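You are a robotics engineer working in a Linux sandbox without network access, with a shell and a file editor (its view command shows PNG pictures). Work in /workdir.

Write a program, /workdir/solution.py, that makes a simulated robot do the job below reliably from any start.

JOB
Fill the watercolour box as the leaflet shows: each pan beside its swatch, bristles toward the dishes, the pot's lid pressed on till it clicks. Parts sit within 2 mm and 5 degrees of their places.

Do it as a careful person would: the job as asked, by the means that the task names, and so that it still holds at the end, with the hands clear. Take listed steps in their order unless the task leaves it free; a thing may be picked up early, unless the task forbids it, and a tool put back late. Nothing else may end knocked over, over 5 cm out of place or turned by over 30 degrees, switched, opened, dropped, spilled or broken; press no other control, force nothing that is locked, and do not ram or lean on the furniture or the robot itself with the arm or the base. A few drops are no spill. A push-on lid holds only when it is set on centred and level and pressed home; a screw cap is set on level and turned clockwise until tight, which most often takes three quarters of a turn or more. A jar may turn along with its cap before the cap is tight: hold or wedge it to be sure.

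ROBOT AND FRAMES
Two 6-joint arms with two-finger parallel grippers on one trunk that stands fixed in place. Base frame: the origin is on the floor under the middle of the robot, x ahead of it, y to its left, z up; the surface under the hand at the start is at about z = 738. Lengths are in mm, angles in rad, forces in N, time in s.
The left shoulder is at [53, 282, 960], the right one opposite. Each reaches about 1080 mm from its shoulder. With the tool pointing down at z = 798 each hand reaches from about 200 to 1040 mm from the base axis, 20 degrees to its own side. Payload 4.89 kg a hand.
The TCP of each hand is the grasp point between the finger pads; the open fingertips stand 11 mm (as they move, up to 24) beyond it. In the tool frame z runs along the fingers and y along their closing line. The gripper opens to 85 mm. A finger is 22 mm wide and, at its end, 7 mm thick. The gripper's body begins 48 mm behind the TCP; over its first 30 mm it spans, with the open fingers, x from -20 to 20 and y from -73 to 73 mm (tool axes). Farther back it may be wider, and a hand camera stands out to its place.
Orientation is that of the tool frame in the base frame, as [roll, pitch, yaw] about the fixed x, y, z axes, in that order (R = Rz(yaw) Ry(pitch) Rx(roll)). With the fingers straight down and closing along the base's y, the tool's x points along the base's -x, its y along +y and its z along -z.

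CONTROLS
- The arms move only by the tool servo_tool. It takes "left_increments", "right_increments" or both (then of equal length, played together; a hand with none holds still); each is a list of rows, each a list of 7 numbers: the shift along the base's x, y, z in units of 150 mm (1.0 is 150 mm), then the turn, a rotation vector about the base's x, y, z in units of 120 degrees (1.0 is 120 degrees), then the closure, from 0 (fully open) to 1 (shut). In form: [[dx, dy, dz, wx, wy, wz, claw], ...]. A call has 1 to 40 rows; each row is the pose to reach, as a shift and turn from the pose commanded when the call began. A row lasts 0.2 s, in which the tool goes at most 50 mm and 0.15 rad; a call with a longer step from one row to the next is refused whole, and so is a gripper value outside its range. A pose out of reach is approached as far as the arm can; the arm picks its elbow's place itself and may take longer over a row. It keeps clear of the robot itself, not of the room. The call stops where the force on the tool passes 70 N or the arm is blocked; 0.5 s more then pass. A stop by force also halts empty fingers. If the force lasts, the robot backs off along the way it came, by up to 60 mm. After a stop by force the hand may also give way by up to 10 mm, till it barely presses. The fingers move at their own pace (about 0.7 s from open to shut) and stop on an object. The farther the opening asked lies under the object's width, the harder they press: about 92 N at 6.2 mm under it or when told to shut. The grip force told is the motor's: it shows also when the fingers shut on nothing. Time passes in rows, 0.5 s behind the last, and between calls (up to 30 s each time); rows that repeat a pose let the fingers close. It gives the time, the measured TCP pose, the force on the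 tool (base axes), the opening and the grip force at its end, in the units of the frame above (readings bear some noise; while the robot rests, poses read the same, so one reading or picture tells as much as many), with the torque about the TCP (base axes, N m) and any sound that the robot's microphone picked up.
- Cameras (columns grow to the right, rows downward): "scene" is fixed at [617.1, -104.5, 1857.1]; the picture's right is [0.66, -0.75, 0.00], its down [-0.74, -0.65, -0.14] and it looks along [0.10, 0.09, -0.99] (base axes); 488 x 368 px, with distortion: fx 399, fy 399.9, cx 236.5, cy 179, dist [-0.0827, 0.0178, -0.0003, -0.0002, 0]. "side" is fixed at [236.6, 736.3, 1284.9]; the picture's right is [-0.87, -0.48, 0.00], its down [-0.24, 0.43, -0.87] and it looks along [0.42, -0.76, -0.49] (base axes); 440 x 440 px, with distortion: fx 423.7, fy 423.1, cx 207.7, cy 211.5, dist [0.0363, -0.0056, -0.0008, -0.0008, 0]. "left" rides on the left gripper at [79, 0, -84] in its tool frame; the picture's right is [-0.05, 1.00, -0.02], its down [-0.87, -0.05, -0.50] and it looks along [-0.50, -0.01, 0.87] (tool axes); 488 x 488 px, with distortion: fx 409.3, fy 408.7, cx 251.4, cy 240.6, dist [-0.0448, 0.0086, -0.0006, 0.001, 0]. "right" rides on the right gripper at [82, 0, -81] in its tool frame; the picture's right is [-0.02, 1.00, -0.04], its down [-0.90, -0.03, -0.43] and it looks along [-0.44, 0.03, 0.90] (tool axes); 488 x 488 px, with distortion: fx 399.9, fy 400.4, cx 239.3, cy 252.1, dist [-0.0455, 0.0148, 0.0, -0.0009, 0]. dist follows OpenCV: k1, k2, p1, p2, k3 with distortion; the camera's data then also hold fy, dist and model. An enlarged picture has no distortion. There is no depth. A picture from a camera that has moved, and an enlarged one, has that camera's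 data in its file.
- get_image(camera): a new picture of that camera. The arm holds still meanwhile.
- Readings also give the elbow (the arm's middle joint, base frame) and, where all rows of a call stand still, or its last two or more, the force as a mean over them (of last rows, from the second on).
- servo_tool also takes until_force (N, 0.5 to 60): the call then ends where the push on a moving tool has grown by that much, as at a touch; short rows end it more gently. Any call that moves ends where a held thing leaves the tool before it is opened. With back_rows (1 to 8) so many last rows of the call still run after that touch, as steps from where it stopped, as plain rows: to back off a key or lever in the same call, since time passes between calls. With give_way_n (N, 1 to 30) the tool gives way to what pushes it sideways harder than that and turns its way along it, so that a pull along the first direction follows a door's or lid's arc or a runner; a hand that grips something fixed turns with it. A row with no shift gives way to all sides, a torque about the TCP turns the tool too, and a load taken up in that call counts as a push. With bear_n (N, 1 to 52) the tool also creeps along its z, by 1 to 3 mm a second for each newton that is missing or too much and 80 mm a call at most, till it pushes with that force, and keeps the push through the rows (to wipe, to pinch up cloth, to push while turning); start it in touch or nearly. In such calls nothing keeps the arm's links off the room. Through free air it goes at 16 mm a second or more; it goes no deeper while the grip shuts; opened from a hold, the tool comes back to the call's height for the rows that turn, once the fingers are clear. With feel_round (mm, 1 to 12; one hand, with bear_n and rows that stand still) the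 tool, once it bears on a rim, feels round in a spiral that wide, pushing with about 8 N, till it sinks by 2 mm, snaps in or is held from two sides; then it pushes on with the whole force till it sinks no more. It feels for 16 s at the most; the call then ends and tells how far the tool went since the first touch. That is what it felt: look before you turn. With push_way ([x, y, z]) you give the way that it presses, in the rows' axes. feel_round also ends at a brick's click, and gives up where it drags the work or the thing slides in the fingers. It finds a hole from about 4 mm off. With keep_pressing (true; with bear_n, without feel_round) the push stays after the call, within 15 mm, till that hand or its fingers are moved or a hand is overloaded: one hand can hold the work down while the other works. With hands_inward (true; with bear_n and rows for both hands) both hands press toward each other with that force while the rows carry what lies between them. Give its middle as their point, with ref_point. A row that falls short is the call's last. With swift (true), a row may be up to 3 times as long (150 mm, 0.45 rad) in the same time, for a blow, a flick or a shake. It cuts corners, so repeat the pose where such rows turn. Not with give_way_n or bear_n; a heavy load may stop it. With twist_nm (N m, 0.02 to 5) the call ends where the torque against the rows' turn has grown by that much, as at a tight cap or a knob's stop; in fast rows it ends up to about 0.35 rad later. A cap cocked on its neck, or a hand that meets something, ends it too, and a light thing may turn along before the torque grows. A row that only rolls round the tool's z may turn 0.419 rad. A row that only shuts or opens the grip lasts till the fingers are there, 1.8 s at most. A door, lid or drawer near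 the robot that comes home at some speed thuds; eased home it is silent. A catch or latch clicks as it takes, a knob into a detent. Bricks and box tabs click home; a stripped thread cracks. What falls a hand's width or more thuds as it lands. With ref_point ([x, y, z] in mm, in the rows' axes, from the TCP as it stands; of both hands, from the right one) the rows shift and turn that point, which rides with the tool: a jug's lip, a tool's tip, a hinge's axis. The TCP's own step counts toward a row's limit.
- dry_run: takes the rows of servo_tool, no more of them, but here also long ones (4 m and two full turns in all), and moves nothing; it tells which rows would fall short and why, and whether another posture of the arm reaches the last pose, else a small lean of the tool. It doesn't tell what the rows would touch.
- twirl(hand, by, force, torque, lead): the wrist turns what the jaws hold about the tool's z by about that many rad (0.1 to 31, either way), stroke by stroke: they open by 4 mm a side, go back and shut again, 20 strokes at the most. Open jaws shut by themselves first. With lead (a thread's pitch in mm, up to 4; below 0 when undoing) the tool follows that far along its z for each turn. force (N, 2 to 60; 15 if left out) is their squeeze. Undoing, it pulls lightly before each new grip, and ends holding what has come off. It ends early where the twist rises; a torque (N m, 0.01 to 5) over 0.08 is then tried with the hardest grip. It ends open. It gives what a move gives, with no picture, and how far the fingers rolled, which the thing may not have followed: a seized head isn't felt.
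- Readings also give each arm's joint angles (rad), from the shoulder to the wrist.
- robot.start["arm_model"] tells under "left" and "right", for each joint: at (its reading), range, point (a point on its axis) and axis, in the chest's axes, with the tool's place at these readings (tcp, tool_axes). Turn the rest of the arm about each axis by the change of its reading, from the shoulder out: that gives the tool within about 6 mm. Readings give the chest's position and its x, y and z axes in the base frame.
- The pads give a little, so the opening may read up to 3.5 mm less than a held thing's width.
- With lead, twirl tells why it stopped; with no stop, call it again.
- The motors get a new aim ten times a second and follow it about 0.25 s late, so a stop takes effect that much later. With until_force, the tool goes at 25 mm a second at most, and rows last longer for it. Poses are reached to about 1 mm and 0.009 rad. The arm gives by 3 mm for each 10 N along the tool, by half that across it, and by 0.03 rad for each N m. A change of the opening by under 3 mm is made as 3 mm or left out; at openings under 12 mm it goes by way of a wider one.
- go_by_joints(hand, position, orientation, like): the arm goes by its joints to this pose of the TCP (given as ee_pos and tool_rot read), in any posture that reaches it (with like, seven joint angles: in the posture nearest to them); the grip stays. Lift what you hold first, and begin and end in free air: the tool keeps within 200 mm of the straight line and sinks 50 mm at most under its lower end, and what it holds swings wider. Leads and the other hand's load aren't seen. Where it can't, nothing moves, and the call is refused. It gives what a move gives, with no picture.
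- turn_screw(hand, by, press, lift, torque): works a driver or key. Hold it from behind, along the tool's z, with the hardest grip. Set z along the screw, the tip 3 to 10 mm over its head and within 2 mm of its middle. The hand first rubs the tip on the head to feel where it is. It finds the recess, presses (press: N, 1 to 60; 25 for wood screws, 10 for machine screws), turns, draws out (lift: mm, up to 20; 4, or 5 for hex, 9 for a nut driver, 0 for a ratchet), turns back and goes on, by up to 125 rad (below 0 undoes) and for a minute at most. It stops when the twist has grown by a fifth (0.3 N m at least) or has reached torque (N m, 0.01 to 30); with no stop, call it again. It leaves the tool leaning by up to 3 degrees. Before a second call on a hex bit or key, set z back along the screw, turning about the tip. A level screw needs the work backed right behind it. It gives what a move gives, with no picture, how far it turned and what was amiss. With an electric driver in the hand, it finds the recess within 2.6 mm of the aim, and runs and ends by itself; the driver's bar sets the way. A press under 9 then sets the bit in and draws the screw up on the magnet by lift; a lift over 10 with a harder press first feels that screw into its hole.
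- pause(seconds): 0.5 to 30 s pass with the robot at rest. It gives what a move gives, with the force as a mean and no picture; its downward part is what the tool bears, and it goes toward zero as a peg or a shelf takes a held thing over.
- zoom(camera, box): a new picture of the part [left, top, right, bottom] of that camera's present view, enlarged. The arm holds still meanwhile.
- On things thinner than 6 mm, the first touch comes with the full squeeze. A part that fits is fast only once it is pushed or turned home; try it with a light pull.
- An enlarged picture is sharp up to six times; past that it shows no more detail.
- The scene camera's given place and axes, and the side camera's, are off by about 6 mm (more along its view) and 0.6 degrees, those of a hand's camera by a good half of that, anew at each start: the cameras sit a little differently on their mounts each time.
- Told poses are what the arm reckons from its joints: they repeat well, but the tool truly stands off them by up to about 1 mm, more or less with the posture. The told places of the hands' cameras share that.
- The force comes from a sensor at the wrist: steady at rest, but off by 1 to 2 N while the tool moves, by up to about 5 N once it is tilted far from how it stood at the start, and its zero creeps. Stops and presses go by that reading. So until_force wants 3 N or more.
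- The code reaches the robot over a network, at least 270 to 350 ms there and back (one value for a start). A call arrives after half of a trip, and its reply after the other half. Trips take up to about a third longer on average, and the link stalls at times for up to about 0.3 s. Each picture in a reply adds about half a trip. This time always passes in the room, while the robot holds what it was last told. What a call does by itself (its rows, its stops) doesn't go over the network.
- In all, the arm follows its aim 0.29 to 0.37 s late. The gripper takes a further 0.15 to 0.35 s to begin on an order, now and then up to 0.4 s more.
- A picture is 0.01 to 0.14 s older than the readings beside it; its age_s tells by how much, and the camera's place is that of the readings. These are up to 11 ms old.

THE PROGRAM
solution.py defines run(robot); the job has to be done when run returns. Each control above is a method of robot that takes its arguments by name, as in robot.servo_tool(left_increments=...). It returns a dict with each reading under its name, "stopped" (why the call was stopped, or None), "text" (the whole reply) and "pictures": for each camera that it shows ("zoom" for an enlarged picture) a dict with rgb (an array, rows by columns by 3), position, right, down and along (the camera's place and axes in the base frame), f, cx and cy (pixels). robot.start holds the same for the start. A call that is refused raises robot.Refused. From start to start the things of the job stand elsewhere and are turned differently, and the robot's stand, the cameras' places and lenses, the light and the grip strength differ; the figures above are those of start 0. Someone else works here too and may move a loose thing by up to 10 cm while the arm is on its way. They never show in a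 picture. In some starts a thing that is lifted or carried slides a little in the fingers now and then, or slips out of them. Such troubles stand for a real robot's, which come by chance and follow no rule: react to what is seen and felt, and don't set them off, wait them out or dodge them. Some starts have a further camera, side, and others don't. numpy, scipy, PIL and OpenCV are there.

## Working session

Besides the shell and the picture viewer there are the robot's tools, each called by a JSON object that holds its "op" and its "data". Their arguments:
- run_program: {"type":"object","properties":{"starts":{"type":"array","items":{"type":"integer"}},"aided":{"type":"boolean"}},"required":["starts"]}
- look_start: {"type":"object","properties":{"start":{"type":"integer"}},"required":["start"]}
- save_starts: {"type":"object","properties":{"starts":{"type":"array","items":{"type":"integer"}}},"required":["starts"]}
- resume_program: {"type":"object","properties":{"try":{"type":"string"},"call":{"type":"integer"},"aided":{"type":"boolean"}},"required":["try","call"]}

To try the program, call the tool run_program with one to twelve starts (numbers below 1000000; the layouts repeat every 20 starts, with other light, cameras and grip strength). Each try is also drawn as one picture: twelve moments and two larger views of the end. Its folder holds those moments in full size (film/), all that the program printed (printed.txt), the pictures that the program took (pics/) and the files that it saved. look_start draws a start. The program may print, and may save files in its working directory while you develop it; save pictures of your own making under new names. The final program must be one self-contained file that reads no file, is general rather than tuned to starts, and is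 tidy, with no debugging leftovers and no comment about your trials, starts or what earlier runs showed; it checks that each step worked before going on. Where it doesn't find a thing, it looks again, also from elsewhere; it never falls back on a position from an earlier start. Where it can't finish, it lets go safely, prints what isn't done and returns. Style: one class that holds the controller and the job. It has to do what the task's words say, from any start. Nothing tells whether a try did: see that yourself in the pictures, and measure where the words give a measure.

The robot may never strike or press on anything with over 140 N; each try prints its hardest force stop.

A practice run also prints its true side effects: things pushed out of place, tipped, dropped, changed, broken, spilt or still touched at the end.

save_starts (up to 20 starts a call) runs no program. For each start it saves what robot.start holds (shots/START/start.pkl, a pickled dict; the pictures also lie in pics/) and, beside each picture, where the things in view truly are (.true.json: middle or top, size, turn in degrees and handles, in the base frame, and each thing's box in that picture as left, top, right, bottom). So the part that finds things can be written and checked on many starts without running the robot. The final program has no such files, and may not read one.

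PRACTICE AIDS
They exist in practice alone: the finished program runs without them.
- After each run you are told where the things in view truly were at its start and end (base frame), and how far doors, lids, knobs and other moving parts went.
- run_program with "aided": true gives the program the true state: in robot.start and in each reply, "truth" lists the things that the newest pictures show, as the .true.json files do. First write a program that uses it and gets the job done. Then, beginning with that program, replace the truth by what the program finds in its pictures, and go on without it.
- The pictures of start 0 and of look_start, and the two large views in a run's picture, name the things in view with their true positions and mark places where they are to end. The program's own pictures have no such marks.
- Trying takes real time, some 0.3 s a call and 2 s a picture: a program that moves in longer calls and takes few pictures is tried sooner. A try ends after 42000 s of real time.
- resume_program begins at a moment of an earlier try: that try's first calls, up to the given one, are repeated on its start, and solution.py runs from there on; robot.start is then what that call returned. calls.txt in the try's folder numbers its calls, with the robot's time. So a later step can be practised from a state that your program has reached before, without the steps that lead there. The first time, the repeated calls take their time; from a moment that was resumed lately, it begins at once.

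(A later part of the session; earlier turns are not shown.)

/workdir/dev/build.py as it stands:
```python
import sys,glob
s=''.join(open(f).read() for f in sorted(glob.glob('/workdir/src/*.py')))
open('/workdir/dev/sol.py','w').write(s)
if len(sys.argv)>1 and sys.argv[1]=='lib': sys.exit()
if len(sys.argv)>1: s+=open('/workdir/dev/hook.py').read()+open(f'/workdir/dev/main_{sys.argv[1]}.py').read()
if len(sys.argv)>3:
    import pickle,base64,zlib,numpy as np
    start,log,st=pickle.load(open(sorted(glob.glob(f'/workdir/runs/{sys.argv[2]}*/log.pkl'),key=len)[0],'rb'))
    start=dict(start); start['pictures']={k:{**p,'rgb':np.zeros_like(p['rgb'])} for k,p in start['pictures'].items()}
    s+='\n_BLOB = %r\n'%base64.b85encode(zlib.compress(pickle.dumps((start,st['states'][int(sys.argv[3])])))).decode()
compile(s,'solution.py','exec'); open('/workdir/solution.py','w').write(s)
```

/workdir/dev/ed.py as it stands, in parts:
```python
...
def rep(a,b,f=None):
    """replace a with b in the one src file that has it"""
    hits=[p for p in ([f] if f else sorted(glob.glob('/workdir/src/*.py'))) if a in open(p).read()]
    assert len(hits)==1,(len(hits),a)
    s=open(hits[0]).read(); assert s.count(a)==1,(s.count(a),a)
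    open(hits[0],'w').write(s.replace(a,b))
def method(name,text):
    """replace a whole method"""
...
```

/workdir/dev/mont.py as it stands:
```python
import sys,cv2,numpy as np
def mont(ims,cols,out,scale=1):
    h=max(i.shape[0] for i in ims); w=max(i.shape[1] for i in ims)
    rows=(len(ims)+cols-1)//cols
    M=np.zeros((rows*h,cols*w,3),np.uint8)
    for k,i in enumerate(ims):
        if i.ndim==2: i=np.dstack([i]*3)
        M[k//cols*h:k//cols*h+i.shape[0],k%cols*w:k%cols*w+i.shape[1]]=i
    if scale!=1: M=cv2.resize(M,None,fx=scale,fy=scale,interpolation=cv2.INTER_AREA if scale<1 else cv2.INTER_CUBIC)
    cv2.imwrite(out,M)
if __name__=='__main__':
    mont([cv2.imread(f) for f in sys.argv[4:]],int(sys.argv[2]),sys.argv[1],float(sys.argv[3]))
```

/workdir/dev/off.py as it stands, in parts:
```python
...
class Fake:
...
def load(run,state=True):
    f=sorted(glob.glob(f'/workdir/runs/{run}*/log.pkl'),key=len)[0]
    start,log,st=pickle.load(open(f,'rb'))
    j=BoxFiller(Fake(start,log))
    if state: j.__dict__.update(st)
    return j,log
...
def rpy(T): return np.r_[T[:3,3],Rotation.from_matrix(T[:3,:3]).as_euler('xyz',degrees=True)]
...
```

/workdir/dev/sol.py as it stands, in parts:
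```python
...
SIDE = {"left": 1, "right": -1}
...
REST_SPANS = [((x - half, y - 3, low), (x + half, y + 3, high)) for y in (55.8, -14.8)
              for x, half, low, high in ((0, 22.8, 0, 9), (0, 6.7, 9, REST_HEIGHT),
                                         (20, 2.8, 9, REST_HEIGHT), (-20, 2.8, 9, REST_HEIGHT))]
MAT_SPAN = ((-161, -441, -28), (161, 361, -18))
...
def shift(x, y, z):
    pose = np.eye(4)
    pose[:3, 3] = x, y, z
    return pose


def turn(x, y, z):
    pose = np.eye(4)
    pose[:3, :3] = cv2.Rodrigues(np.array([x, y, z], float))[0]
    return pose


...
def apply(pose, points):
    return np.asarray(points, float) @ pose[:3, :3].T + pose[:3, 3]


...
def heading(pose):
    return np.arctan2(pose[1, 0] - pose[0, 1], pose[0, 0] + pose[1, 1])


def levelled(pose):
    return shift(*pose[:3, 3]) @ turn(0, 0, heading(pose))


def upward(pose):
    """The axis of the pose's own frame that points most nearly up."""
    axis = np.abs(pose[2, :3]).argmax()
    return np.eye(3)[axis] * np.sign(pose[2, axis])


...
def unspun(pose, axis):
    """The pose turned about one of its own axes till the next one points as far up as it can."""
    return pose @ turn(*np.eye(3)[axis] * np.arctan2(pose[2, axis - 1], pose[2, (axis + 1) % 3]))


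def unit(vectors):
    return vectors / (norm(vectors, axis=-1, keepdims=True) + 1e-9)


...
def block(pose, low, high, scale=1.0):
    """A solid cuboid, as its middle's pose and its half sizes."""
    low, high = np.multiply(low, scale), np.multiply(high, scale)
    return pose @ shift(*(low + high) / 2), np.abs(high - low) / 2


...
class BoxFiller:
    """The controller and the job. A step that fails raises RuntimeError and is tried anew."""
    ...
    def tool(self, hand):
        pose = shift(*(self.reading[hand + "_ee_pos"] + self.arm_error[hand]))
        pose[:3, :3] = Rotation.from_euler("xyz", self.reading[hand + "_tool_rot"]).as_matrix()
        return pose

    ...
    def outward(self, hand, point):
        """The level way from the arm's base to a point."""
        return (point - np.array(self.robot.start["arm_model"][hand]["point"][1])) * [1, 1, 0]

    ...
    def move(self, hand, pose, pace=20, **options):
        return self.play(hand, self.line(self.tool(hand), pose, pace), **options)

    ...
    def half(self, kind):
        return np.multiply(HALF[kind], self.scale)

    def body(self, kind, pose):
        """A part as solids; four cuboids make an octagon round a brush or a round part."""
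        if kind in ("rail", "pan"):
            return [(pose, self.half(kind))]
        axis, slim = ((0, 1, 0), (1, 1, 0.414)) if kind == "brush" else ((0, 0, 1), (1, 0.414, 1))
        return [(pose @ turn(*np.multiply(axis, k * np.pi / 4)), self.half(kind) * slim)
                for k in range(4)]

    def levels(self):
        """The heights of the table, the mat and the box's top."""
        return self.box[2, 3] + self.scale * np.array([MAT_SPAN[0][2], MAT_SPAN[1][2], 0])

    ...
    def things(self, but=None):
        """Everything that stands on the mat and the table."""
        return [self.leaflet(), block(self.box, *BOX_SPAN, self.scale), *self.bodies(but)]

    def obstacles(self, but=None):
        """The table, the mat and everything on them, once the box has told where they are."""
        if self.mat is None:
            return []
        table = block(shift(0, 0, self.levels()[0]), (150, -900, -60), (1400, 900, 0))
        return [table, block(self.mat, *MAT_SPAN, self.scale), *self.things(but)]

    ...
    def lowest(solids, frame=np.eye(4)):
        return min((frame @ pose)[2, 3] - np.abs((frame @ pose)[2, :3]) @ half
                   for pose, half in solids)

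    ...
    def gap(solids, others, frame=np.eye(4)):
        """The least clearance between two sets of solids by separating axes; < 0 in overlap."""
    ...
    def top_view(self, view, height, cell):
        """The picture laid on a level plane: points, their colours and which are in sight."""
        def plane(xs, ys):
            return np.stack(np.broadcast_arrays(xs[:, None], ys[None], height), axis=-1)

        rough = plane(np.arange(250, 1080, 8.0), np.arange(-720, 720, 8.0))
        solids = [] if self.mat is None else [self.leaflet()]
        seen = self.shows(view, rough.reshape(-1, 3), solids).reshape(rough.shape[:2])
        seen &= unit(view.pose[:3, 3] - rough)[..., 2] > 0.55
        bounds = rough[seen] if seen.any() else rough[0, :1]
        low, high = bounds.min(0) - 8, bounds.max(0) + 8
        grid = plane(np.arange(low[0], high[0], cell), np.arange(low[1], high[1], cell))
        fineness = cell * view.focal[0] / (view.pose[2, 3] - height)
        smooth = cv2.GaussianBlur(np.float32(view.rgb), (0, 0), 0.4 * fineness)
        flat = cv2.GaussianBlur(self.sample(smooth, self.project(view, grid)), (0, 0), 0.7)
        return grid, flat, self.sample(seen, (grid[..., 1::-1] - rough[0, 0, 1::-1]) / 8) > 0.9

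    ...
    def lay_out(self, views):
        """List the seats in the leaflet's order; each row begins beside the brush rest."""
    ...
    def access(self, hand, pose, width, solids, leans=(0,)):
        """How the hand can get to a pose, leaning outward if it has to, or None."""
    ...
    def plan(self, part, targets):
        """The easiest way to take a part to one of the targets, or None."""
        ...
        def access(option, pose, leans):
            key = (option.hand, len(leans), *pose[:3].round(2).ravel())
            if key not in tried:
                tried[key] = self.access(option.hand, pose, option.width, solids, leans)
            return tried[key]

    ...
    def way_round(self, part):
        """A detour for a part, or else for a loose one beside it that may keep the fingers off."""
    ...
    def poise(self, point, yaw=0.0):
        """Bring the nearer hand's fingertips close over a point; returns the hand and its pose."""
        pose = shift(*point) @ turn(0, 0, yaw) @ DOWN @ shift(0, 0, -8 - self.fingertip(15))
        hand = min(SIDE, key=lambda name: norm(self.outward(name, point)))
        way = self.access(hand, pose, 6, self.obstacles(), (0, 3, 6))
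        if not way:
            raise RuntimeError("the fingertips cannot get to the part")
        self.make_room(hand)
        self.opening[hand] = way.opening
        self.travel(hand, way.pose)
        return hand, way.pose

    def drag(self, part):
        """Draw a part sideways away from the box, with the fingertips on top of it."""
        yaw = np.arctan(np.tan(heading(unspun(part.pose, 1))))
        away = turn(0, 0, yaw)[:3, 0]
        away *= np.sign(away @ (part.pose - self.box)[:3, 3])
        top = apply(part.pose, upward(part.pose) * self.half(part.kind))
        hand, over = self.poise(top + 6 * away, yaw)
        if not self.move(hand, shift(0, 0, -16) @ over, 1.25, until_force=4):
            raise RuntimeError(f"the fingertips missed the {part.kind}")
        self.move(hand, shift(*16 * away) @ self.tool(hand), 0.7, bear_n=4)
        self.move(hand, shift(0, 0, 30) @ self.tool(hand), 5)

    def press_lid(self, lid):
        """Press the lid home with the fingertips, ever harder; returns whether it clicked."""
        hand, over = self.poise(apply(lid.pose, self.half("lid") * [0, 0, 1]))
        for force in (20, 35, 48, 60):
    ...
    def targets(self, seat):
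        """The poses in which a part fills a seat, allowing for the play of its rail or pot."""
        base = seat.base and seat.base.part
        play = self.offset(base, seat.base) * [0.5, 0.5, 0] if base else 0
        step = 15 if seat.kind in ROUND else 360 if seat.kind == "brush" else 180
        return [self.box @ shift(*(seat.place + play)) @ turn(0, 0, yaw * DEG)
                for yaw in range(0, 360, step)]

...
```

View /workdir/v/a.png

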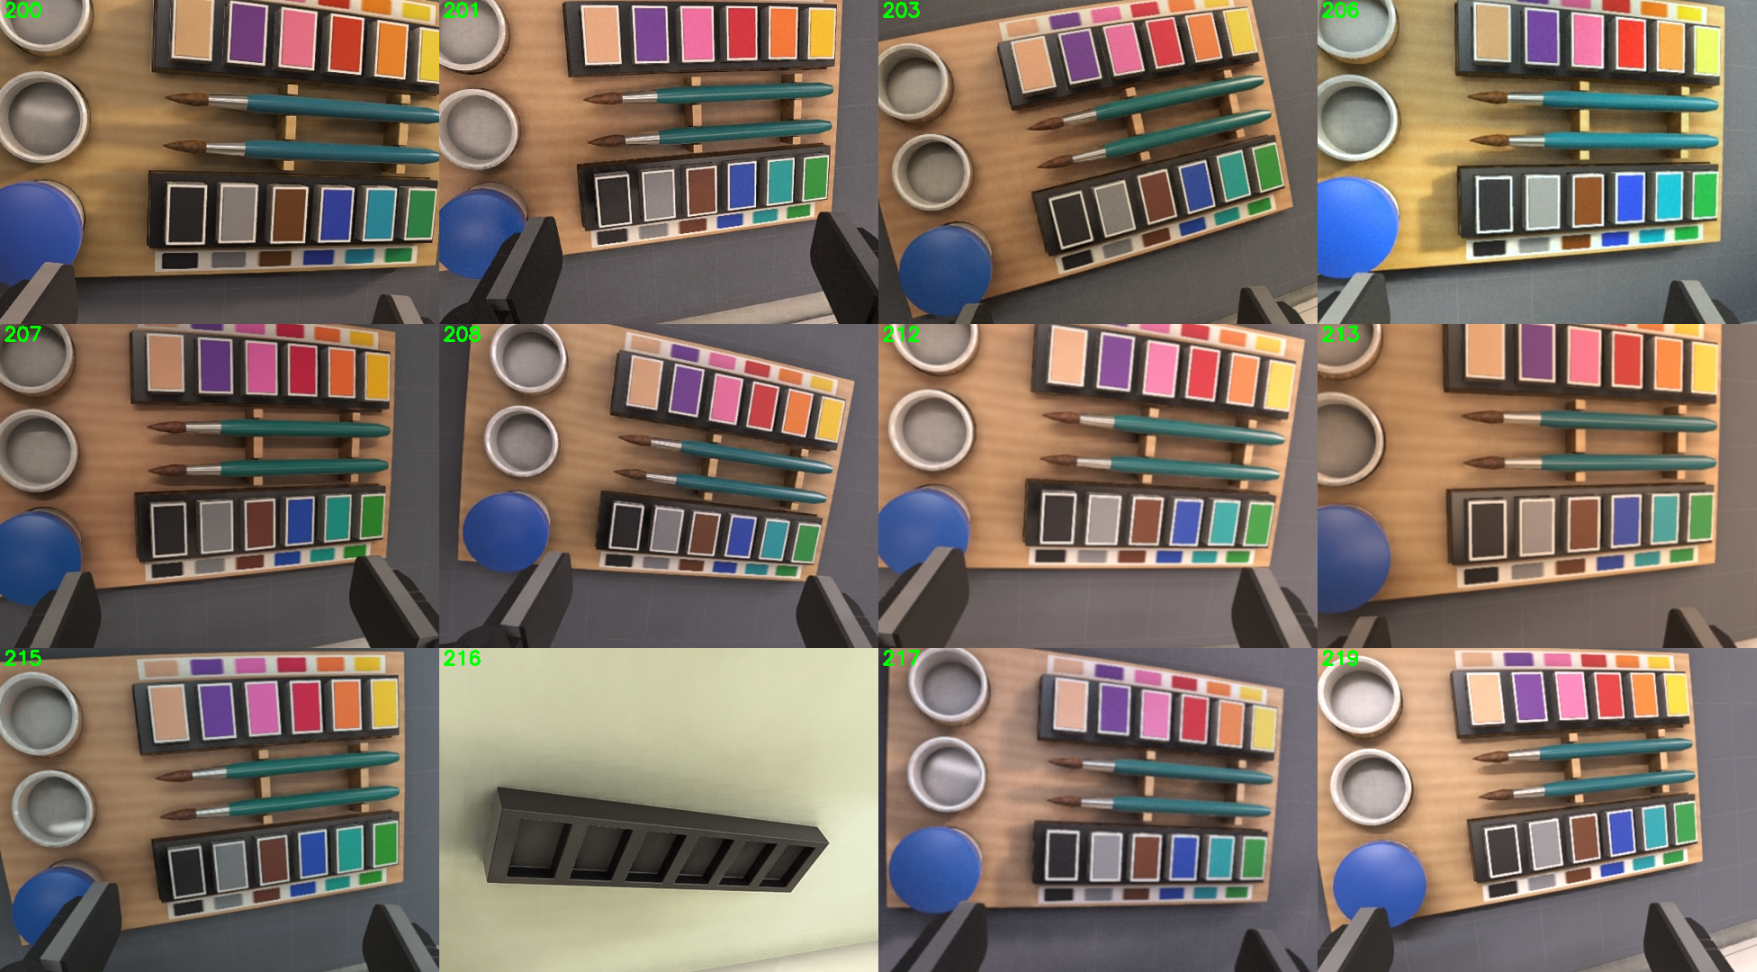

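View /workdir/runs/025_start216/film.png

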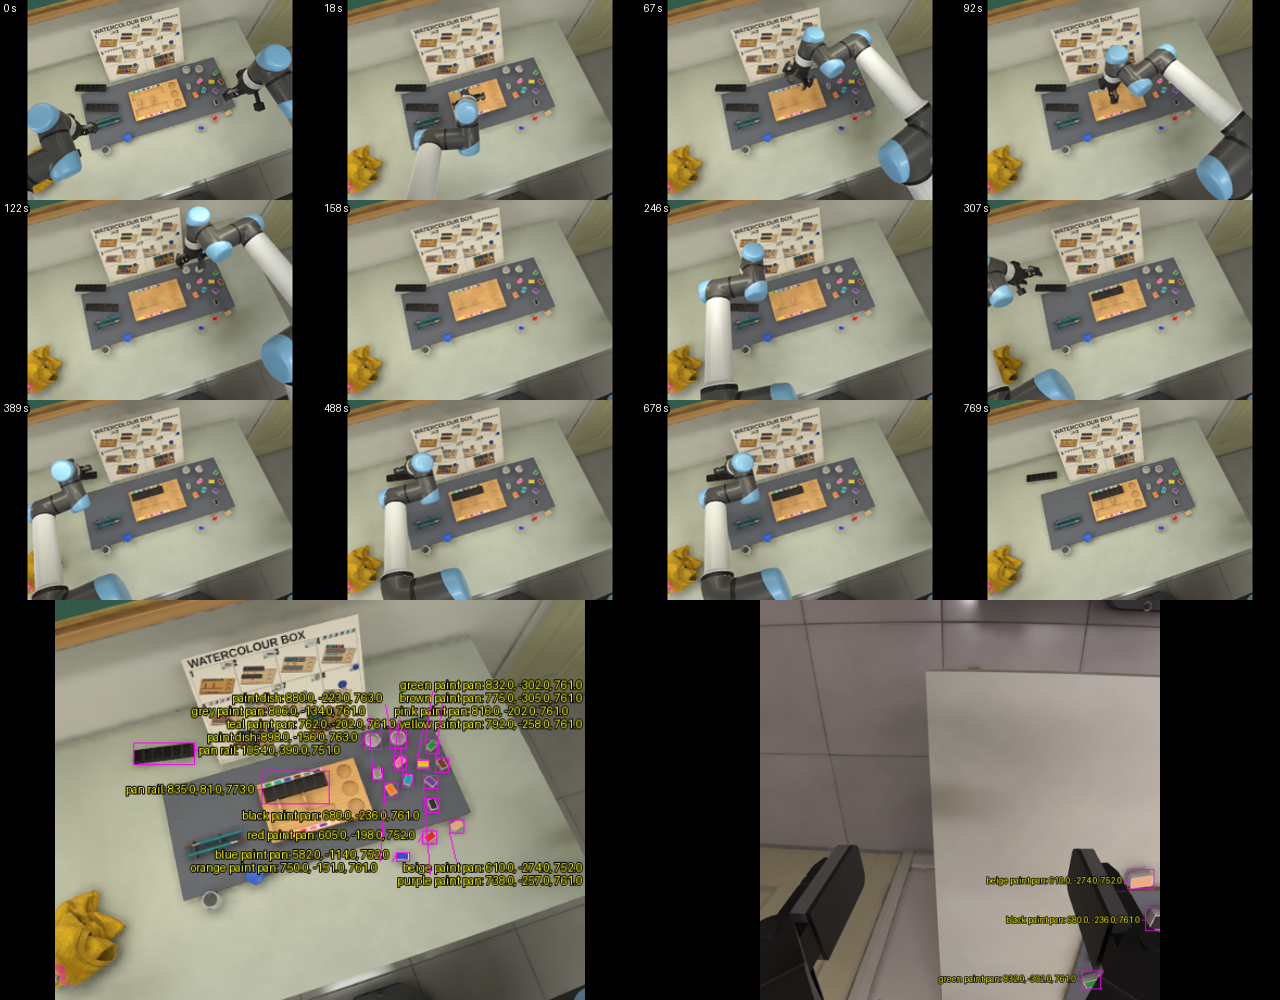

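```bash
cd /workdir && cp solution.py dev/sol_025.py && cat dev/mock.py && cat dev/ed.py && cat dev/hook.py && cat dev/main_full.py && ls dev shots | head -100
```

```text
"""logic-only smoke test of solution.py (dev build): kinematic robot, perception stubbed by a fake truth. usage: mock.py run..."""
import os; os.environ['OMP_NUM_THREADS']=os.environ['OPENBLAS_NUM_THREADS']='1'
import sys,pickle,glob,copy,time; sys.path.insert(0,'/workdir'); import numpy as np, solution as S
from solution import *
class Mock:
    class Refused(Exception): pass
    def __init__(s,start): s.start=start; s.r={k:v for k,v in start.items() if k!='pictures'}; s.j=None; s.h=None; s.rng=np.random.default_rng(1)
    def servo_tool(s,**k):
        j=s.j; hand='left' if 'left_increments' in k else 'right'; rows=np.array(k[hand+'_increments']); r=s.r=dict(s.r); r['heard']=None
        T0=j.tool(hand); P=[T0]+[nudged(T0,x[:6]*np.repeat([150,120*DEG],3)) for x in rows]
        for a,b in zip(P,P[1:]):
            d=between(a,b)
            if norm(d[:3])>50 or norm(d[3:])>.15 or len(rows)>40: raise s.Refused('long row')
        T=P[-1]; r['stopped']=None; w=85*(1-rows[-1,6])
        if s.h and k.get('until_force')==8 and sys._getframe(4).f_code.co_name in('lower','g') and len(rows)>2 and 'tip_in' not in [sys._getframe(i).f_code.co_name for i in range(7)]: T=shift(0,0,4.5)@T; r['stopped']='touch'
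        if k.get('until_force',0)>30: r['heard']='snap'
        if s.h: s.h[0].pose=T@s.h[1]
        if s.h and w>s.h[2]:
            if len(rows)>2:
                p=s.h[0]; L=turn(0,0,s.rng.uniform(0,6))@(facing_up(np.eye(3)[s.rng.integers(3)]*s.rng.choice([-1,1])) if p.kind not in LONG else np.eye(4)); L=unspun(L,2) if p.kind in ROUND else L
                p.pose=placed(L,p.pose[:3,3]+[0,0,20])
                while j.gap(j.body(p.kind,p.pose),j.obstacles())>0.3: p.pose=shift(0,0,-.3)@p.pose
            s.h=None
        elif not s.h and len(rows)==2 and w<r[hand+'_width']:
            for p in s.truth:
                if j.gap(j.body(p.kind,p.pose),[block(T,(-2,-2,5),(2,2,24))])<0: s.h=(p,inv(T)@p.pose,w+5)
        r[hand+'_ee_pos']=T[:3,3]-j.arm_error[hand]; r[hand+'_tool_rot']=Rotation.from_matrix(T[:3,:3]).as_euler('xyz')
        a=j.posture(hand,T,0); r[hand+'_joint angles']=r[hand+'_joint angles'] if a is None else a
        r[hand+'_width']=s.h[2] if s.h else w; r[hand+'_finger_force']=30*bool(s.h); r['t']+=.2*len(rows)+.8
        return r
    def get_image(s,camera,**k): return {'pictures':{}}
def one(run):
    start,log,st=pickle.load(open(f'/workdir/runs/{run}/log.pkl','rb')); del log
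    st=st['states'][min(k for k in st['states'] if k>0)]; m=Mock(start); main=S._main
    def pre(j):
        m.j=j; m.truth=copy.deepcopy(st['parts']); seats=st['seats']
        def calibrate(): j.__dict__.update({k:v for k,v in st.items() if k not in('parts','seats')}); return []
        def find_stand(v): j.stand=[block(j.mat@shift(*np.multiply((-39.5,246,-18),j.scale)),*s,j.scale) for s in REST_SPANS]
        j.find_stand=find_stand
        def fit(kind,guess,views,spread,*a,**k):
            p=j.box if kind=='box' else next((p.pose for p in m.truth if p.kind==kind and norm(p.pose[:3,3]-guess[:3,3])<7),None)
            return SimpleNamespace(kind=kind,pose=guess if p is None else p,paint=None,count=100,support=.1 if p is None else .8,evidence=0 if p is None else 50)
        def snap(hand,pts=None):
            v=copy.copy(j.lens[hand]); v.pose=j.tool(hand)@j.mount[hand]@j.mount_error[hand]; v.fingers=[]; return v
        j.calibrate=calibrate; j.fit=fit; j.snap=snap; j.tinted=lambda *a:1
        j.swatch_colour=lambda x,y,v:min((s for s in seats.values() if s.kind=='pan'),key=lambda s:norm(s.place[:2]-[x,y])).colour
        j.paint=lambda pose,*a:min(m.truth,key=lambda p:norm(p.pose[:3,3]-pose[:3,3])).paint
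        j.sightings=lambda kind,V:[(p.pose,p.pose[:3,3]+[0,0,300]) for p in m.truth if p.kind==kind]
        main(j)
    S._main=pre; os.makedirs('/tmp/mock/'+run,exist_ok=True); os.chdir('/tmp/mock/'+run); S._print(run,end=' '); S.run(m); S._main=main; sys.stdout.flush()
if __name__=='__main__':
    from multiprocessing import Pool
    Pool(2).map(one,sys.argv[1:],1)
import glob
def rep(a,b,f=None):
    """replace a with b in the one src file that has it"""
    hits=[p for p in ([f] if f else sorted(glob.glob('/workdir/src/*.py'))) if a in open(p).read()]
    assert len(hits)==1,(len(hits),a)
    s=open(hits[0]).read(); assert s.count(a)==1,(s.count(a),a)
    open(hits[0],'w').write(s.replace(a,b))
def method(name,text):
    """replace a whole method"""
    import re
    for p in sorted(glob.glob('/workdir/src/*.py')):
        s=open(p).read(); m=re.search(r'(    @staticmethod\n)?    def %s\('%name,s)
        if m:
            e=re.compile(r'\n\n(?=    def |    @|    # ---|\n?def |\Z)').search(s,m.end())
            open(p,'w').write(s[:m.start()]+(text.strip('\n')+'\n\n' if text else '')+s[e.end():]); return
    raise KeyError(name)


import warnings; warnings.simplefilter("ignore")
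import pickle as _pk, time as _time, traceback as _tb, copy as _copy
job_out = []; _print = print
class _Rec:
    def __init__(s, robot):
        s._r = robot; s.start = robot.start; s.Refused = robot.Refused; s.log = []; s.meddle = None
    def __getattr__(s, name):
        def call(**k):
            if s.meddle: k = s.meddle(name, k)
            r = getattr(s._r, name)(**k)
            q = dict(r); q['pictures'] = {c: {**p, 'rgb': cv2.imencode('.png', p['rgb'])[1]} for c, p in r.get('pictures', {}).items()}
            s.log.append((name, k, q))
            return r
        return call
def _state(job):
    return _copy.deepcopy({k: v for k, v in job.__dict__.items() if k not in ('robot', 'lens', 'reading') and not callable(v)})
def _rpy(T):
    return np.r_[T[:3, 3], Rotation.from_matrix(T[:3, :3]).as_euler('xyz', degrees=True)].round(1)
def _trace(job, count, out, states):
    def say(*a): out.append(f'#{count()} t={job.reading["t"]:.0f} ' + ' '.join(str(x) for x in a))
    depth = []
    def wrap(name, after, before=None):
        f = getattr(job, name)
        def g(*a, **k):
            if before: before(*a)
            depth.append(name)
            try: r = f(*a, **k)
            except Exception as e:
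                if name in ('advance', 'recover', 'prepare', 'review'): say('FAIL', name, e)
                raise
            finally: depth.pop()
            if after: after(r, *a, **k)
            return r
        setattr(job, name, g)
    def fit(r, kind, guess, views, *a, **k):
        if depth and depth[-1] in ('inspect', 'review', 'pick', 'check_load', 'track_box'):
            say('  fit', depth[-1], kind, len(views), 'sup %.2f n %d' % (r.support, r.count), 'moved', (between(guess, r.pose) * [1, 1, 1, 57.3, 57.3, 57.3]).round(1))
    def move(r, hand, pose, *a, **k):
        if k: say('  move', hand, k, 'stopped' if r else 'free', 'left', between(job.tool(hand), pose)[:3].round(1), 'F', job.reading[hand + '_wrist_force'], [l for l in job.reading['text'].split('\n') if 'ound' in l or 'eard' in l or 'click' in l or 'thud' in l])
    def adv(seat): states[count()] = _state(job); say('== advance', seat.name, 'cpu %.0f' % _time.process_time())
    wrap('fit', fit); wrap('move', move)
    wrap('advance', None, adv)
    for n in ('check_load', 'track_box', 'prepare', 'review'): wrap(n, None)
    wrap('recover', None, lambda: say('recover'))
    wrap('search', None, lambda p, *a: say('search', p.kind, _rpy(p.pose)))
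    wrap('pick', None, lambda pl: say(' pick', pl.hand, pl.part.kind, 'cost %.1f w %.1f open %.1f' % (pl.cost, pl.width, pl.take.opening), _rpy(pl.take.pose), '->', _rpy(pl.target @ pl.grip)))
    wrap('inspect', lambda r, p, *a: say(' inspect', r, p.kind, _rpy(p.pose), p.paint))
    had = []
    def pre(v): states[-count()] = _state(job); had[:] = job.parts
    wrap('discover', lambda r, v: say('discover', [(p.kind, *_rpy(p.pose).round().astype(int).tolist(), round(p.support, 2)) for p in job.parts if not any(p is q for q in had)], 'missing', {k: job.missing(k) for k in COUNT if job.missing(k)}), pre)
    wrap('strike', None, lambda p: say('strike', p.kind, _rpy(p.pose)))
    wrap('take_stock', None)
    globals()['print'] = lambda *a: say('PRINT', *a)
    wrap('seated', lambda r, p, s, *a: job.in_box(p.pose) and say(' seated', r, s.name, _rpy(shift(*-s.place) @ inv(job.box) @ p.pose)))
    wrap('jaws', lambda r, h, o: say('  jaws', h, round(o, 1), '->', r, job.reading[h + '_finger_force'], 'F', job.reading[h + '_wrist_force']))
    wrap('settle', lambda r, h, p, pts: say('  settle', (between(p, job.tool(h)) * [1, 1, 1, 57.3, 57.3, 57.3]).round(1)))
    if hasattr(job, 'press_lid'): wrap('press_lid', None, lambda *a: states.__setitem__(count(), _state(job)))
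def run(robot):
    np.set_printoptions(suppress=True, precision=2, linewidth=170)
    if '_BLOB' in globals(): rec, job = _resume(robot)
    else: rec = _Rec(robot); job = BoxFiller(rec)
    out = []; states = {}; job_out[:] = [out]
    _trace(job, lambda: len(rec.log), out, states)
    try:
        _main(job)
    except Exception:
        _print(_tb.format_exc()[-500:])
    finally:
        st = _state(job); st['reading'] = {k: v for k, v in job.reading.items() if k != 'pictures'}; st['states'] = states
        _pk.dump((rec.start, rec.log, st), open('log.pkl', 'wb'))
        open('trace.txt', 'w').write('\n'.join(out) + '\n')
        _print(out[-1][:90], 'cpu %.0f' % _time.process_time(), 'calls', len(rec.log), 't', job.reading['t'])
def _resume(robot):
    import base64, zlib
    start, st = _pk.loads(zlib.decompress(base64.b85decode(_BLOB)))
    rec = _Rec(robot); rec.start = start; job = BoxFiller(rec); job.__dict__.update(st); job.reading = rec.pause(seconds=0.5)
    return rec, job
def _main(j):
    j.run()
dev:
ba0.py
base.py
build.py
cal008.pkl
cal18.pkl
ed.py
end.py
ev.py
fl.py
geo.py
hook.py
hts.py
lost.py
m1.py
m2.py
main_drop.py
main_e1.py
main_e2.py
main_e3.py
main_e4.py
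main_e5.py
main_full.py
main_m1.py
main_s1.py
main_survey.py
mock.py
mont.py
off.py
rm.py
rm2.py
sm.py
sol.py
sol_025.py
stat.py
tr.sh

shots:
0
1
10
11
12
13
14
15
16
17
18
19
2
20
21
22
23
24
25
26
27
28
29
3
30
31
32
33
34
35
36
37
38
39
4
5
6
7
8
9
```

```bash
cd /workdir && ls -la runs/*/log.pkl | awk '{print $5,$9}' && nproc && free -g | head -2 && df -h /workdir | tail -1 && cat dev/off.py && cat dev/geo.py | head -40
```

```text
18651701 runs/004_start18/log.pkl
44478397 runs/006_start18/log.pkl
19958147 runs/007_start18/log.pkl
61234458 runs/008_start1/log.pkl
54909887 runs/009_start1/log.pkl
10308979 runs/010_start1/log.pkl
15788932 runs/011_start1/log.pkl
51520913 runs/012_start1/log.pkl
61553945 runs/012_start10/log.pkl
68598692 runs/012_start5/log.pkl
5771186 runs/013_start1/log.pkl
47707631 runs/014_start1/log.pkl
76754003 runs/014_start11/log.pkl
28365030 runs/014_start14/log.pkl
22743011 runs/014_start15/log.pkl
30675359 runs/014_start16/log.pkl
51003532 runs/014_start2/log.pkl
41845140 runs/014_start3/log.pkl
30024810 runs/014_start34/log.pkl
51078882 runs/014_start4/log.pkl
53136442 runs/014_start9/log.pkl
23105304 runs/015_start1/log.pkl
20780839 runs/015_start14/log.pkl
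20052840 runs/015_start16/log.pkl
21829679 runs/015_start2/log.pkl
21367965 runs/015_start3/log.pkl
22534434 runs/015_start34/log.pkl
22970967 runs/015_start4/log.pkl
20996169 runs/015_start9/log.pkl
98710133 runs/016_start1/log.pkl
158133794 runs/016_start14/log.pkl
107929272 runs/016_start16/log.pkl
143389780 runs/016_start2/log.pkl
74896459 runs/016_start3/log.pkl
58020839 runs/016_start34/log.pkl
169273057 runs/016_start4/log.pkl
158772687 runs/016_start9/log.pkl
71248866 runs/017_start100/log.pkl
71983014 runs/017_start105/log.pkl
66566164 runs/017_start106/log.pkl
80288637 runs/017_start107/log.pkl
79950380 runs/017_start108/log.pkl
72858760 runs/017_start110/log.pkl
64886319 runs/017_start112/log.pkl
60833069 runs/017_start113/log.pkl
62285452 runs/017_start117/log.pkl
68357114 runs/017_start118/log.pkl
66900769 runs/017_start119/log.pkl
74034973 runs/017_start34/log.pkl
2929237 runs/018_start107/log.pkl
4734397 runs/019_start107/log.pkl
4004840 runs/020_start107/log.pkl
3926263 runs/021_start110/log.pkl
120867464 runs/022_start1/log.pkl
139755349 runs/022_start100/log.pkl
132215991 runs/022_start107/log.pkl
165200626 runs/022_start108/log.pkl
110103742 runs/022_start110/log.pkl
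258454855 runs/022_start117/log.pkl
57193518 runs/022_start3/log.pkl
139886044 runs/022_start34/log.pkl
6708650 runs/023_start3/log.pkl
29410541 runs/024_start108/log.pkl
2
               total        used        free      shared  buff/cache   available
Mem:               3           0           3           0           0           3
/dev/vda        252G   10G   72G  13% /
"""offline helpers: load a run's log, rebuild a job, draw overlays"""
import sys, pickle, importlib, subprocess, cv2, numpy as np, json, glob, time
sys.path.insert(0,'/workdir/dev')
subprocess.run([sys.executable,'/workdir/dev/build.py','lib'],check=True)
import sol
from sol import *
from mont import mont
np.set_printoptions(suppress=True, precision=2, linewidth=170)
def dec(q):
    q=dict(q); q['pictures']={c:{**p,'rgb':cv2.imdecode(p['rgb'],1)} for c,p in q.get('pictures',{}).items()}
    return q
class Fake:
    class Refused(Exception): pass
    def __init__(s,start,log): s.start=start; s.log=log; s.i=0
    def __getattr__(s,name):
        def call(**k):
            n,kk,q=s.log[s.i]; s.i+=1
            assert n==name,(n,name,s.i)
            return dec(q)
        return call
def load(run,state=True):
    f=sorted(glob.glob(f'/workdir/runs/{run}*/log.pkl'),key=len)[0]
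    start,log,st=pickle.load(open(f,'rb'))
    j=BoxFiller(Fake(start,log))
    if state: j.__dict__.update(st)
    return j,log
def views_of(j,log):
    """(call number, view) for every hand picture, with the job's present calibration"""
    out=[]; keep=j.reading; j.reading=j.robot.start
    for i,(n,k,q) in enumerate(log):
        if 'left_ee_pos' in q: j.reading=q
        if n in('get_image','zoom') and k['camera'] in SIDE:
            v=j.make_view(list(dec(q)['pictures'].values())[0],k['camera']); v.call=i+1; v.zoom=n=='zoom'; v.reading=j.reading; v.tool=j.tool(k['camera']); out.append(v)
    j.reading=keep
    return out
def draw(j,view,things,up=2,solids=(),crop=None):
    im=cv2.resize(view.rgb[...,::-1],None,fx=up,fy=up,interpolation=cv2.INTER_CUBIC); allp=[]
    for t in things:
        kind,pose=t[:2]; col=t[2] if len(t)>2 else (0,255,0)
        p,_,_=j.edges(kind,pose,view.pose[:3,3]); s=j.shows(view,p,solids)
        px=(j.project(view,p[s])+.5)*up-.5; allp+=list(px)
        for u,v in px: cv2.circle(im,(int(u*16),int(v*16)),12,col,-1,cv2.LINE_AA,4)
    if crop and allp:
        c=(np.min(allp,0)+np.max(allp,0))/2; im=cv2.getRectSubPix(im,(crop,crop),tuple(np.round(c)+.5))
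    return im
def drawsolids(j,view,solids,im,up=1,col=(0,255,255)):
    for pose,half in solids:
        c=apply(pose,np.array(list(product((-1,1),repeat=3)))*half); px=(j.project(view,c)+.5)*up-.5
        for a in range(8):
            for b in (1,2,4):
                if not a&b: cv2.line(im,tuple(px[a].astype(int)),tuple(px[a|b].astype(int)),col,1)
    return im
def rpy(T): return np.r_[T[:3,3],Rotation.from_matrix(T[:3,:3]).as_euler('xyz',degrees=True)]
def drawfit(j,view,kind,pose,size=300,solids=(),pad=1.25):
    """crop round a thing; green = matched edge point, red = unmatched, with the offset to the nearest edge"""
    tr=j.trace(kind,pose,view,1.5,solids)
    if tr is None: return np.zeros((size,size,3),np.uint8)
    c=(tr.pixels.min(0)+tr.pixels.max(0))/2; up=size/(np.ptp(tr.pixels,axis=0).max()*pad)
    M=np.array([[up,0,size/2-c[0]*up],[0,up,size/2-c[1]*up]]); im=cv2.warpAffine(view.rgb[...,::-1],M,(size,size),flags=cv2.INTER_CUBIC)
    votes=tr.strength*np.exp(-.5*(tr.offsets/tr.blur[:,None])**2); m=votes.max(1)
    for p,s in zip(tr.pixels*up+M[:,2],m): cv2.circle(im,(int(p[0]*16),int(p[1]*16)),20,(0,int(255*min(1,2*s)),int(255*min(1,2-2*s))),-1,cv2.LINE_AA,4)
    cv2.putText(im,'%.2f'%m.mean(),(3,14),0,.45,(0,255,255),1)
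    return im
def mosaic(j,V,z,cell=2.0,x0=1000,x1=400,y0=620,y1=-640):
    xs=np.arange(x0,x1,-cell); ys=np.arange(y0,y1,-cell)
    g=np.stack(np.broadcast_arrays(xs[:,None],ys[None],z),-1); P=g.reshape(-1,3)
    best=np.full(g.shape[:2],-1.0); out=np.zeros(g.shape,np.uint8)
    for v in V:
        s=j.shows(v,P).reshape(g.shape[:2]); q=np.where(s,unit(v.pose[:3,3]-g)[...,2],-2); m=q>best
        out[m]=j.sample(v.rgb,j.project(v,g))[m]; best=np.maximum(best,q)
    out=out[...,::-1].copy()
    for p in j.parts:
        c=j.corners(p.kind,p.pose,3); px=np.c_[(y0-c[:,1])/cell,(x0-c[:,0])/cell]
        cv2.polylines(out,[cv2.convexHull(px.astype(np.int32))],True,(0,255,0),1)
    return out
import numpy as np, cv2
def proj(p,X):
    X=np.asarray(X,float); d=X-np.array(p['position'])
    z=d@np.array(p['along']); x=d@np.array(p['right'])/z; y=d@np.array(p['down'])/z
    if 'dist' in p:
        k1,k2,p1,p2,k3=p['dist']; r=x*x+y*y; g=1+k1*r+k2*r*r
        x,y=x*g+2*p1*x*y+p2*(r+2*x*x),y*g+p1*(r+2*y*y)+2*p2*x*y
    return np.stack([p['f']*x+p['cx']-.5,p.get('fy',p['f'])*y+p['cy']-.5],-1)
def ortho(p,x0,x1,y0,y1,z,res):
    xs=np.arange(x1,x0,-res); ys=np.arange(y1,y0,-res)
    X=np.stack([*np.meshgrid(xs,ys,indexing='ij'),np.full((len(xs),len(ys)),z)],-1)
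    uv=proj(p,X).astype(np.float32)
    return cv2.remap(p['rgb'],uv[...,0],uv[...,1],cv2.INTER_CUBIC)
```

```bash
cd /workdir/dev && cat > /tmp/e.py <<'EOF'
import sys; sys.path.insert(0,'/workdir/dev')
from ed import *
rep('''        way = self.access(hand, pose, 6, self.obstacles(), (0, 3, 6))
''','''        way = self.access(hand, pose, 6, self.obstacles(), range(0, 46, 3))
''')
method('drag','''
    def drag(self, part):
        """Draw a part into reach, or else sideways from the box, with the fingertips on its top."""
        yaw = np.arctan(np.tan(heading(unspun(part.pose, 1))))
        top = apply(part.pose, upward(part.pose) * self.half(part.kind))
        out = min((self.outward(name, top) for name in SIDE), key=norm)
        away = turn(0, 0, yaw)[:3, 0]
        away *= np.sign(away @ (part.pose - self.box)[:3, 3])
        point, stroke = (top, -25 * unit(out)) if norm(out) > 900 else (top + 6 * away, 16 * away)
        hand, over = self.poise(point, yaw)
        if not self.move(hand, shift(0, 0, -22) @ over, 1.25, until_force=4):
            raise RuntimeError(f"the fingertips missed the {part.kind}")
        self.move(hand, shift(*stroke) @ self.tool(hand), 0.7, bear_n=4, push_way=[0, 0, -1])
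        self.move(hand, shift(0, 0, 30) @ self.tool(hand), 5)
''')
EOF
python /tmp/e.py
cat > slim.py <<'EOF'
"""cache the first state of each layout"""
import pickle,glob
out={}
for f in sorted(glob.glob('/workdir/runs/01[467]_*/log.pkl')):
    n=int(f.split('start')[1].split('/')[0])%20
    start,log,st=pickle.load(open(f,'rb')); del log
    ks=[k for k in st.get('states',{}) if k>0]
    if ks and len(st['states'][min(ks)]['parts'])==20: out[n]=(start,st['states'][min(ks)])
pickle.dump(out,open('/workdir/dev/lay.pkl','wb')); print(sorted(out))
EOF
python slim.py
cat > reach.py <<'EOF'
"""every outer part moved by 10 cm: is there still a way?"""
import os; os.environ['OMP_NUM_THREADS']=os.environ['OPENBLAS_NUM_THREADS']='1'
from off import *
import copy
L=pickle.load(open('/workdir/dev/lay.pkl','rb'))
def job(n):
    start,st=L[n]; j=BoxFiller(Fake(start,[])); j.__dict__.update(copy.deepcopy(st)); seats=j.seats; j.seats={}
    j.swatch_colour=lambda x,y,v:min((s for s in seats.values() if s.kind=='pan'),key=lambda s:norm(s.place[:2]-[x,y])).colour
    j.lay_out([]); j.stand=[block(j.mat@shift(*np.multiply((-39.5,246,-18),j.scale)),*s,j.scale) for s in REST_SPANS]
    return j
def rest(j,p,pose):
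    t,m,_=j.levels(); mat=[block(j.mat,*MAT_SPAN,j.scale)]
    for lv in (t,m):
        q=shift(0,0,lv-j.lowest(j.body(p.kind,pose)))@pose
        if j.gap(j.body(p.kind,q),mat)>-.3: return q
def one(n):
    j=job(n); rng=np.random.default_rng(n); res=[]; cnt=0
    d=lambda p:min(norm(j.outward(h,p.pose[:3,3])) for h in SIDE)
    ps=sorted(j.parts,key=d); ps=ps[:2]+ps[-5:]
    for p in ps:
        home=p.pose; seat=[s for s in j.seats.values() if s.kind==p.kind][-1]
        for a in np.arange(8)*np.pi/4+rng.uniform(0,1):
            p.pose=rest(j,p,shift(100*np.cos(a),100*np.sin(a),0)@levelled(home)@turn(0,0,rng.uniform(-.3,.3)))
            if j.gap(j.body(p.kind,p.pose),j.things(but=p))<8: continue
            cnt+=1; log=''; first=p.pose
            for _ in range(8):
                if j.plan(p,j.targets(seat)): log+='P'; break
                w=j.way_round(p)
                if w: log+='W' if w.part is p else 'w'; break
                moves=[]; j.travel=lambda h,g:moves.append(g); j.make_room=lambda h:0; j.tool=lambda h:np.eye(4); j.move=lambda h,g,*a,**k:(moves.append(g),'x')[1]
                try: j.drag(p)
                except RuntimeError as e: log+='X'; break
                log+='d%d '%round(np.degrees(np.arccos(-moves[0][2,2]))); p.pose=moves[2]@p.pose
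                g=j.gap(j.body(p.kind,shift(0,0,3)@p.pose),j.obstacles(but=p))
                if g<2: log+='(hit %.0f)'%g
            if log!='P': res.append(f'{n} {p.kind} {rpy(first)[[0,1,5]].round()} d={min(norm(j.outward(h,first[:3,3])) for h in SIDE):.0f} {log} ->{d(p):.0f}')
        p.pose=home
    print(n,cnt,*res,sep='\n  ' if res else ' ',flush=True)
if __name__=='__main__':
    from multiprocessing import Pool
    Pool(2).map(one,[int(a) for a in sys.argv[1:]] or sorted(L),1)
EOF
time timeout 550 python reach.py
```

```text
[0, 1, 2, 3, 4, 5, 6, 7, 8, 9, 10, 12, 13, 14, 15, 16, 17, 18, 19]
0 26
2 20
1 21
3 31
4 27
5 22
6 21
7 25
9 24
8 29
12 20
13 22
10 29
14 31
15
  32
  15 rail [912. 238.  98.] d=867 d0 P ->864
17 23
18 26
19 22
16
  27
  16 rail [1069.  344.  163.] d=1000 d24 d18 P ->950
real	0m45.532s
user	1m28.071s
sys	0m0.201s
```

```bash
cd /workdir && cat > /tmp/e.py <<'EOF'
import sys; sys.path.insert(0,'/workdir/dev')
from ed import *
rep("np.arange(250, 1080, 8.0)","np.arange(250, 1130, 8.0)")
EOF
python /tmp/e.py; awk 'length>100' src/*.py; python dev/build.py full
```

```text
(no output)
```

{"op": "run_program", "data": {"starts": [216], "aided": false}}

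```text
start 216: the program ran to its end; ended at 1290 s after 592 calls; force stops 0; side effects: none; picture: runs/026_start216/film.png
truly, at the start (base frame, mm): pan rail middle [970.0, 356.0, 757.0], turned -110.0 degrees; pan rail middle [843.0, 324.0, 760.0], turned 70.0 degrees; blue paint pan middle [582.0, -114.0, 752.0], turned -23.0 degrees; red paint pan middle [605.0, -198.0, 752.0], turned 18.0 degrees; black paint pan middle [680.0, -236.0, 761.0], turned 87.0 degrees; beige paint pan middle [610.0, -274.0, 752.0], turned -169.0 degrees; yellow paint pan middle [792.0, -258.0, 761.0], turned -22.0 degrees; teal paint pan middle [762.0, -202.0, 761.0], turned -130.0 degrees; pink paint pan middle [816.0, -202.0, 761.0], turned -151.0 degrees; brown paint pan middle [775.0, -305.0, 761.0], turned 100.0 degrees; green paint pan middle [832.0, -302.0, 761.0], turned 27.0 degrees; grey paint pan middle [806.0, -134.0, 761.0], turned -102.0 degrees; orange paint pan middle [750.0, -151.0, 761.0], turned -81.0 degrees; purple paint pan middle [738.0, -257.0, 761.0], turned 121.0 degrees; paint dish middle [898.0, -156.0, 763.0], turned 29.0 degrees; paint dish middle [880.0, -223.0, 763.0], turned 132.0 degrees
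truly, at the end (base frame, mm): pan rail middle [747.0, 83.0, 773.0], turned 88.0 degrees; pan rail middle [835.0, 80.0, 773.0], turned -92.0 degrees; blue paint pan middle [835.0, 93.0, 780.0], turned -91.0 degrees; red paint pan middle [747.0, 96.0, 780.0], turned -91.0 degrees; black paint pan middle [833.0, 15.0, 780.0], turned 88.0 degrees; beige paint pan middle [745.0, 17.0, 780.0], turned -92.0 degrees; yellow paint pan middle [749.0, 149.0, 780.0], turned -91.0 degrees; teal paint pan middle [836.0, 120.0, 780.0], turned -92.0 degrees; pink paint pan middle [747.0, 70.0, 780.0], turned -92.0 degrees; brown paint pan middle [835.0, 67.0, 780.0], turned 88.0 degrees; green paint pan middle [837.0, 146.0, 780.0], turned 89.0 degrees; grey paint pan middle [834.0, 41.0, 780.0], turned -92.0 degrees; orange paint pan middle [748.0, 122.0, 780.0], turned -92.0 degrees; purple paint pan middle [745.0, 44.0, 780.0], turned -91.0 degrees; paint dish middle [787.0, -52.0, 773.0], turned 36.0 degrees; paint dish middle [737.0, -50.0, 773.0], turned 138.0 degrees
#592 t=1289 PRINT The box is filled. cpu 83 calls 592 t 1289.3
```

```bash
cd /workdir && awk '/advance near rail/{f=1} /advance far brush/{f=0} f' runs/026_start216/trace.txt | cut -c1-190
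```

```text
#170 t=346 == advance near rail cpu 58
#176 t=358   fit inspect rail 3 sup 0.86 n 685 moved [ 0.2  0.   0.4 -0.   0.3 -0.1]
#176 t=358   fit inspect rail 3 sup 0.86 n 685 moved [-0. -0.  0.  0.  0. -0.]
#176 t=358   fit inspect rail 3 sup 0.92 n 325 moved [ 0.1 -0.1  0.8 -0.2 -0.5  0. ]
#176 t=358   fit inspect rail 3 sup 0.76 n 645 moved [-0.  -0.   0.1 -0.1  0.  -0. ]
#176 t=358   fit inspect rail 3 sup 0.76 n 645 moved [-0.  -0.   0.1 -0.1  0.  -0. ]
#176 t=358   fit inspect rail 3 sup 0.69 n 682 moved [-0.   0.1  0.1  0.1  0.1  0. ]
#176 t=358   fit inspect rail 3 sup 0.69 n 682 moved [-0.   0.1  0.1  0.1  0.1  0. ]
#176 t=358  inspect True rail [969.5 356.4 757.    2.8  -8.3 159.5] None
#176 t=358  pick left rail cost 8.0 w 37.5 open 46.5 [ 960.8  329.8  781.4  177.2   -0.4 -110.3] -> [748.1 111.3 794.8 180.    0.   88.2]
#178 t=364   fit pick rail 1 sup 0.83 n 193 moved [-0.1 -0.2 -0.  -0.   0.   0. ]
#179 t=367   move left {'until_force': 7} free left [-0.6 -0.1 -0.2] F [-0.2, 0.1, 0.2] []
#179 t=367   settle [ 0.6  0.1  0.2 -0.1 -0.2 -0.2]
#180 t=370   jaws left 32.5 -> 38.1 21.5 F [-0.2, -0.1, 0.0]
#183 t=378   fit check_load rail 1 sup 0.71 n 114 moved [ 0.  -0.1  0.   0.1 -0.1  0. ]
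#183 t=378   fit check_load rail 1 sup 0.73 n 113 moved [ 0.  -0.   0.1 -0.  -0.1  0. ]
#183 t=378   fit track_box box 1 sup 0.86 n 68 moved [-0.1 -0.  -0.2  0.   0.  -0. ]
#184 t=381   move left {'until_force': 8} free left [-0.5 -0.4 -0. ] F [-0.2, -0.4, -0.6] []
#185 t=383   move left {'until_force': 8} free left [-0.4  0.2 -0.8] F [0.2, -0.8, 1.6] []
#186 t=385   move left {'until_force': 8} free left [ 0.  -0.3  0.5] F [-0.2, -0.1, 0.4] []
#187 t=387   move left {'until_force': 8} free left [ 0.4 -0.2  0.1] F [-0.3, 1.8, 1.1] []
#188 t=389   move left {'until_force': 8} stopped left [ 0.9  0.5 -5.4] F [0.0, -0.2, 0.0] []
#189 t=390   jaws left 46.5 -> 46.5 0.0 F [-0.1, -0.2, 0.4]
#190 t=393 == advance near rail cpu 60
#196 t=405   fit track_box box 3 sup 0.78 n 804 moved [-0.6  0.1 -0.1  0.   0.   0.2]
#196 t=405   fit inspect rail 3 sup 0.84 n 577 moved [ 1.1 -0.1 -1.2 -0.1  0.1  0.1]
#196 t=405   fit inspect rail 3 sup 0.85 n 577 moved [ 0. -0. -0.  0.  0.  0.]
#196 t=405   fit inspect rail 3 sup 0.89 n 215 moved [ 0.1 -0.1  0.8  0.  -0.2  0. ]
#196 t=405   fit inspect rail 3 sup 0.70 n 572 moved [ 0.   0.1 -0.   0.2 -0.1  0.1]
#196 t=405   fit inspect rail 3 sup 0.71 n 572 moved [ 0.   0.1 -0.   0.2 -0.   0.1]
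#196 t=405   fit inspect rail 3 sup 0.74 n 547 moved [-0.  -0.   0.1 -0.2  0.  -0.1]
#196 t=405   fit inspect rail 3 sup 0.73 n 547 moved [-0.  -0.   0.1 -0.2  0.  -0.1]
#196 t=405  inspect True rail [746.6  82.5 771.9   0.1   0.2  -1.6] None
#196 t=405  seated True near rail [ 0.2 -0.6 -0.4  0.1  0.2  0.1]
```

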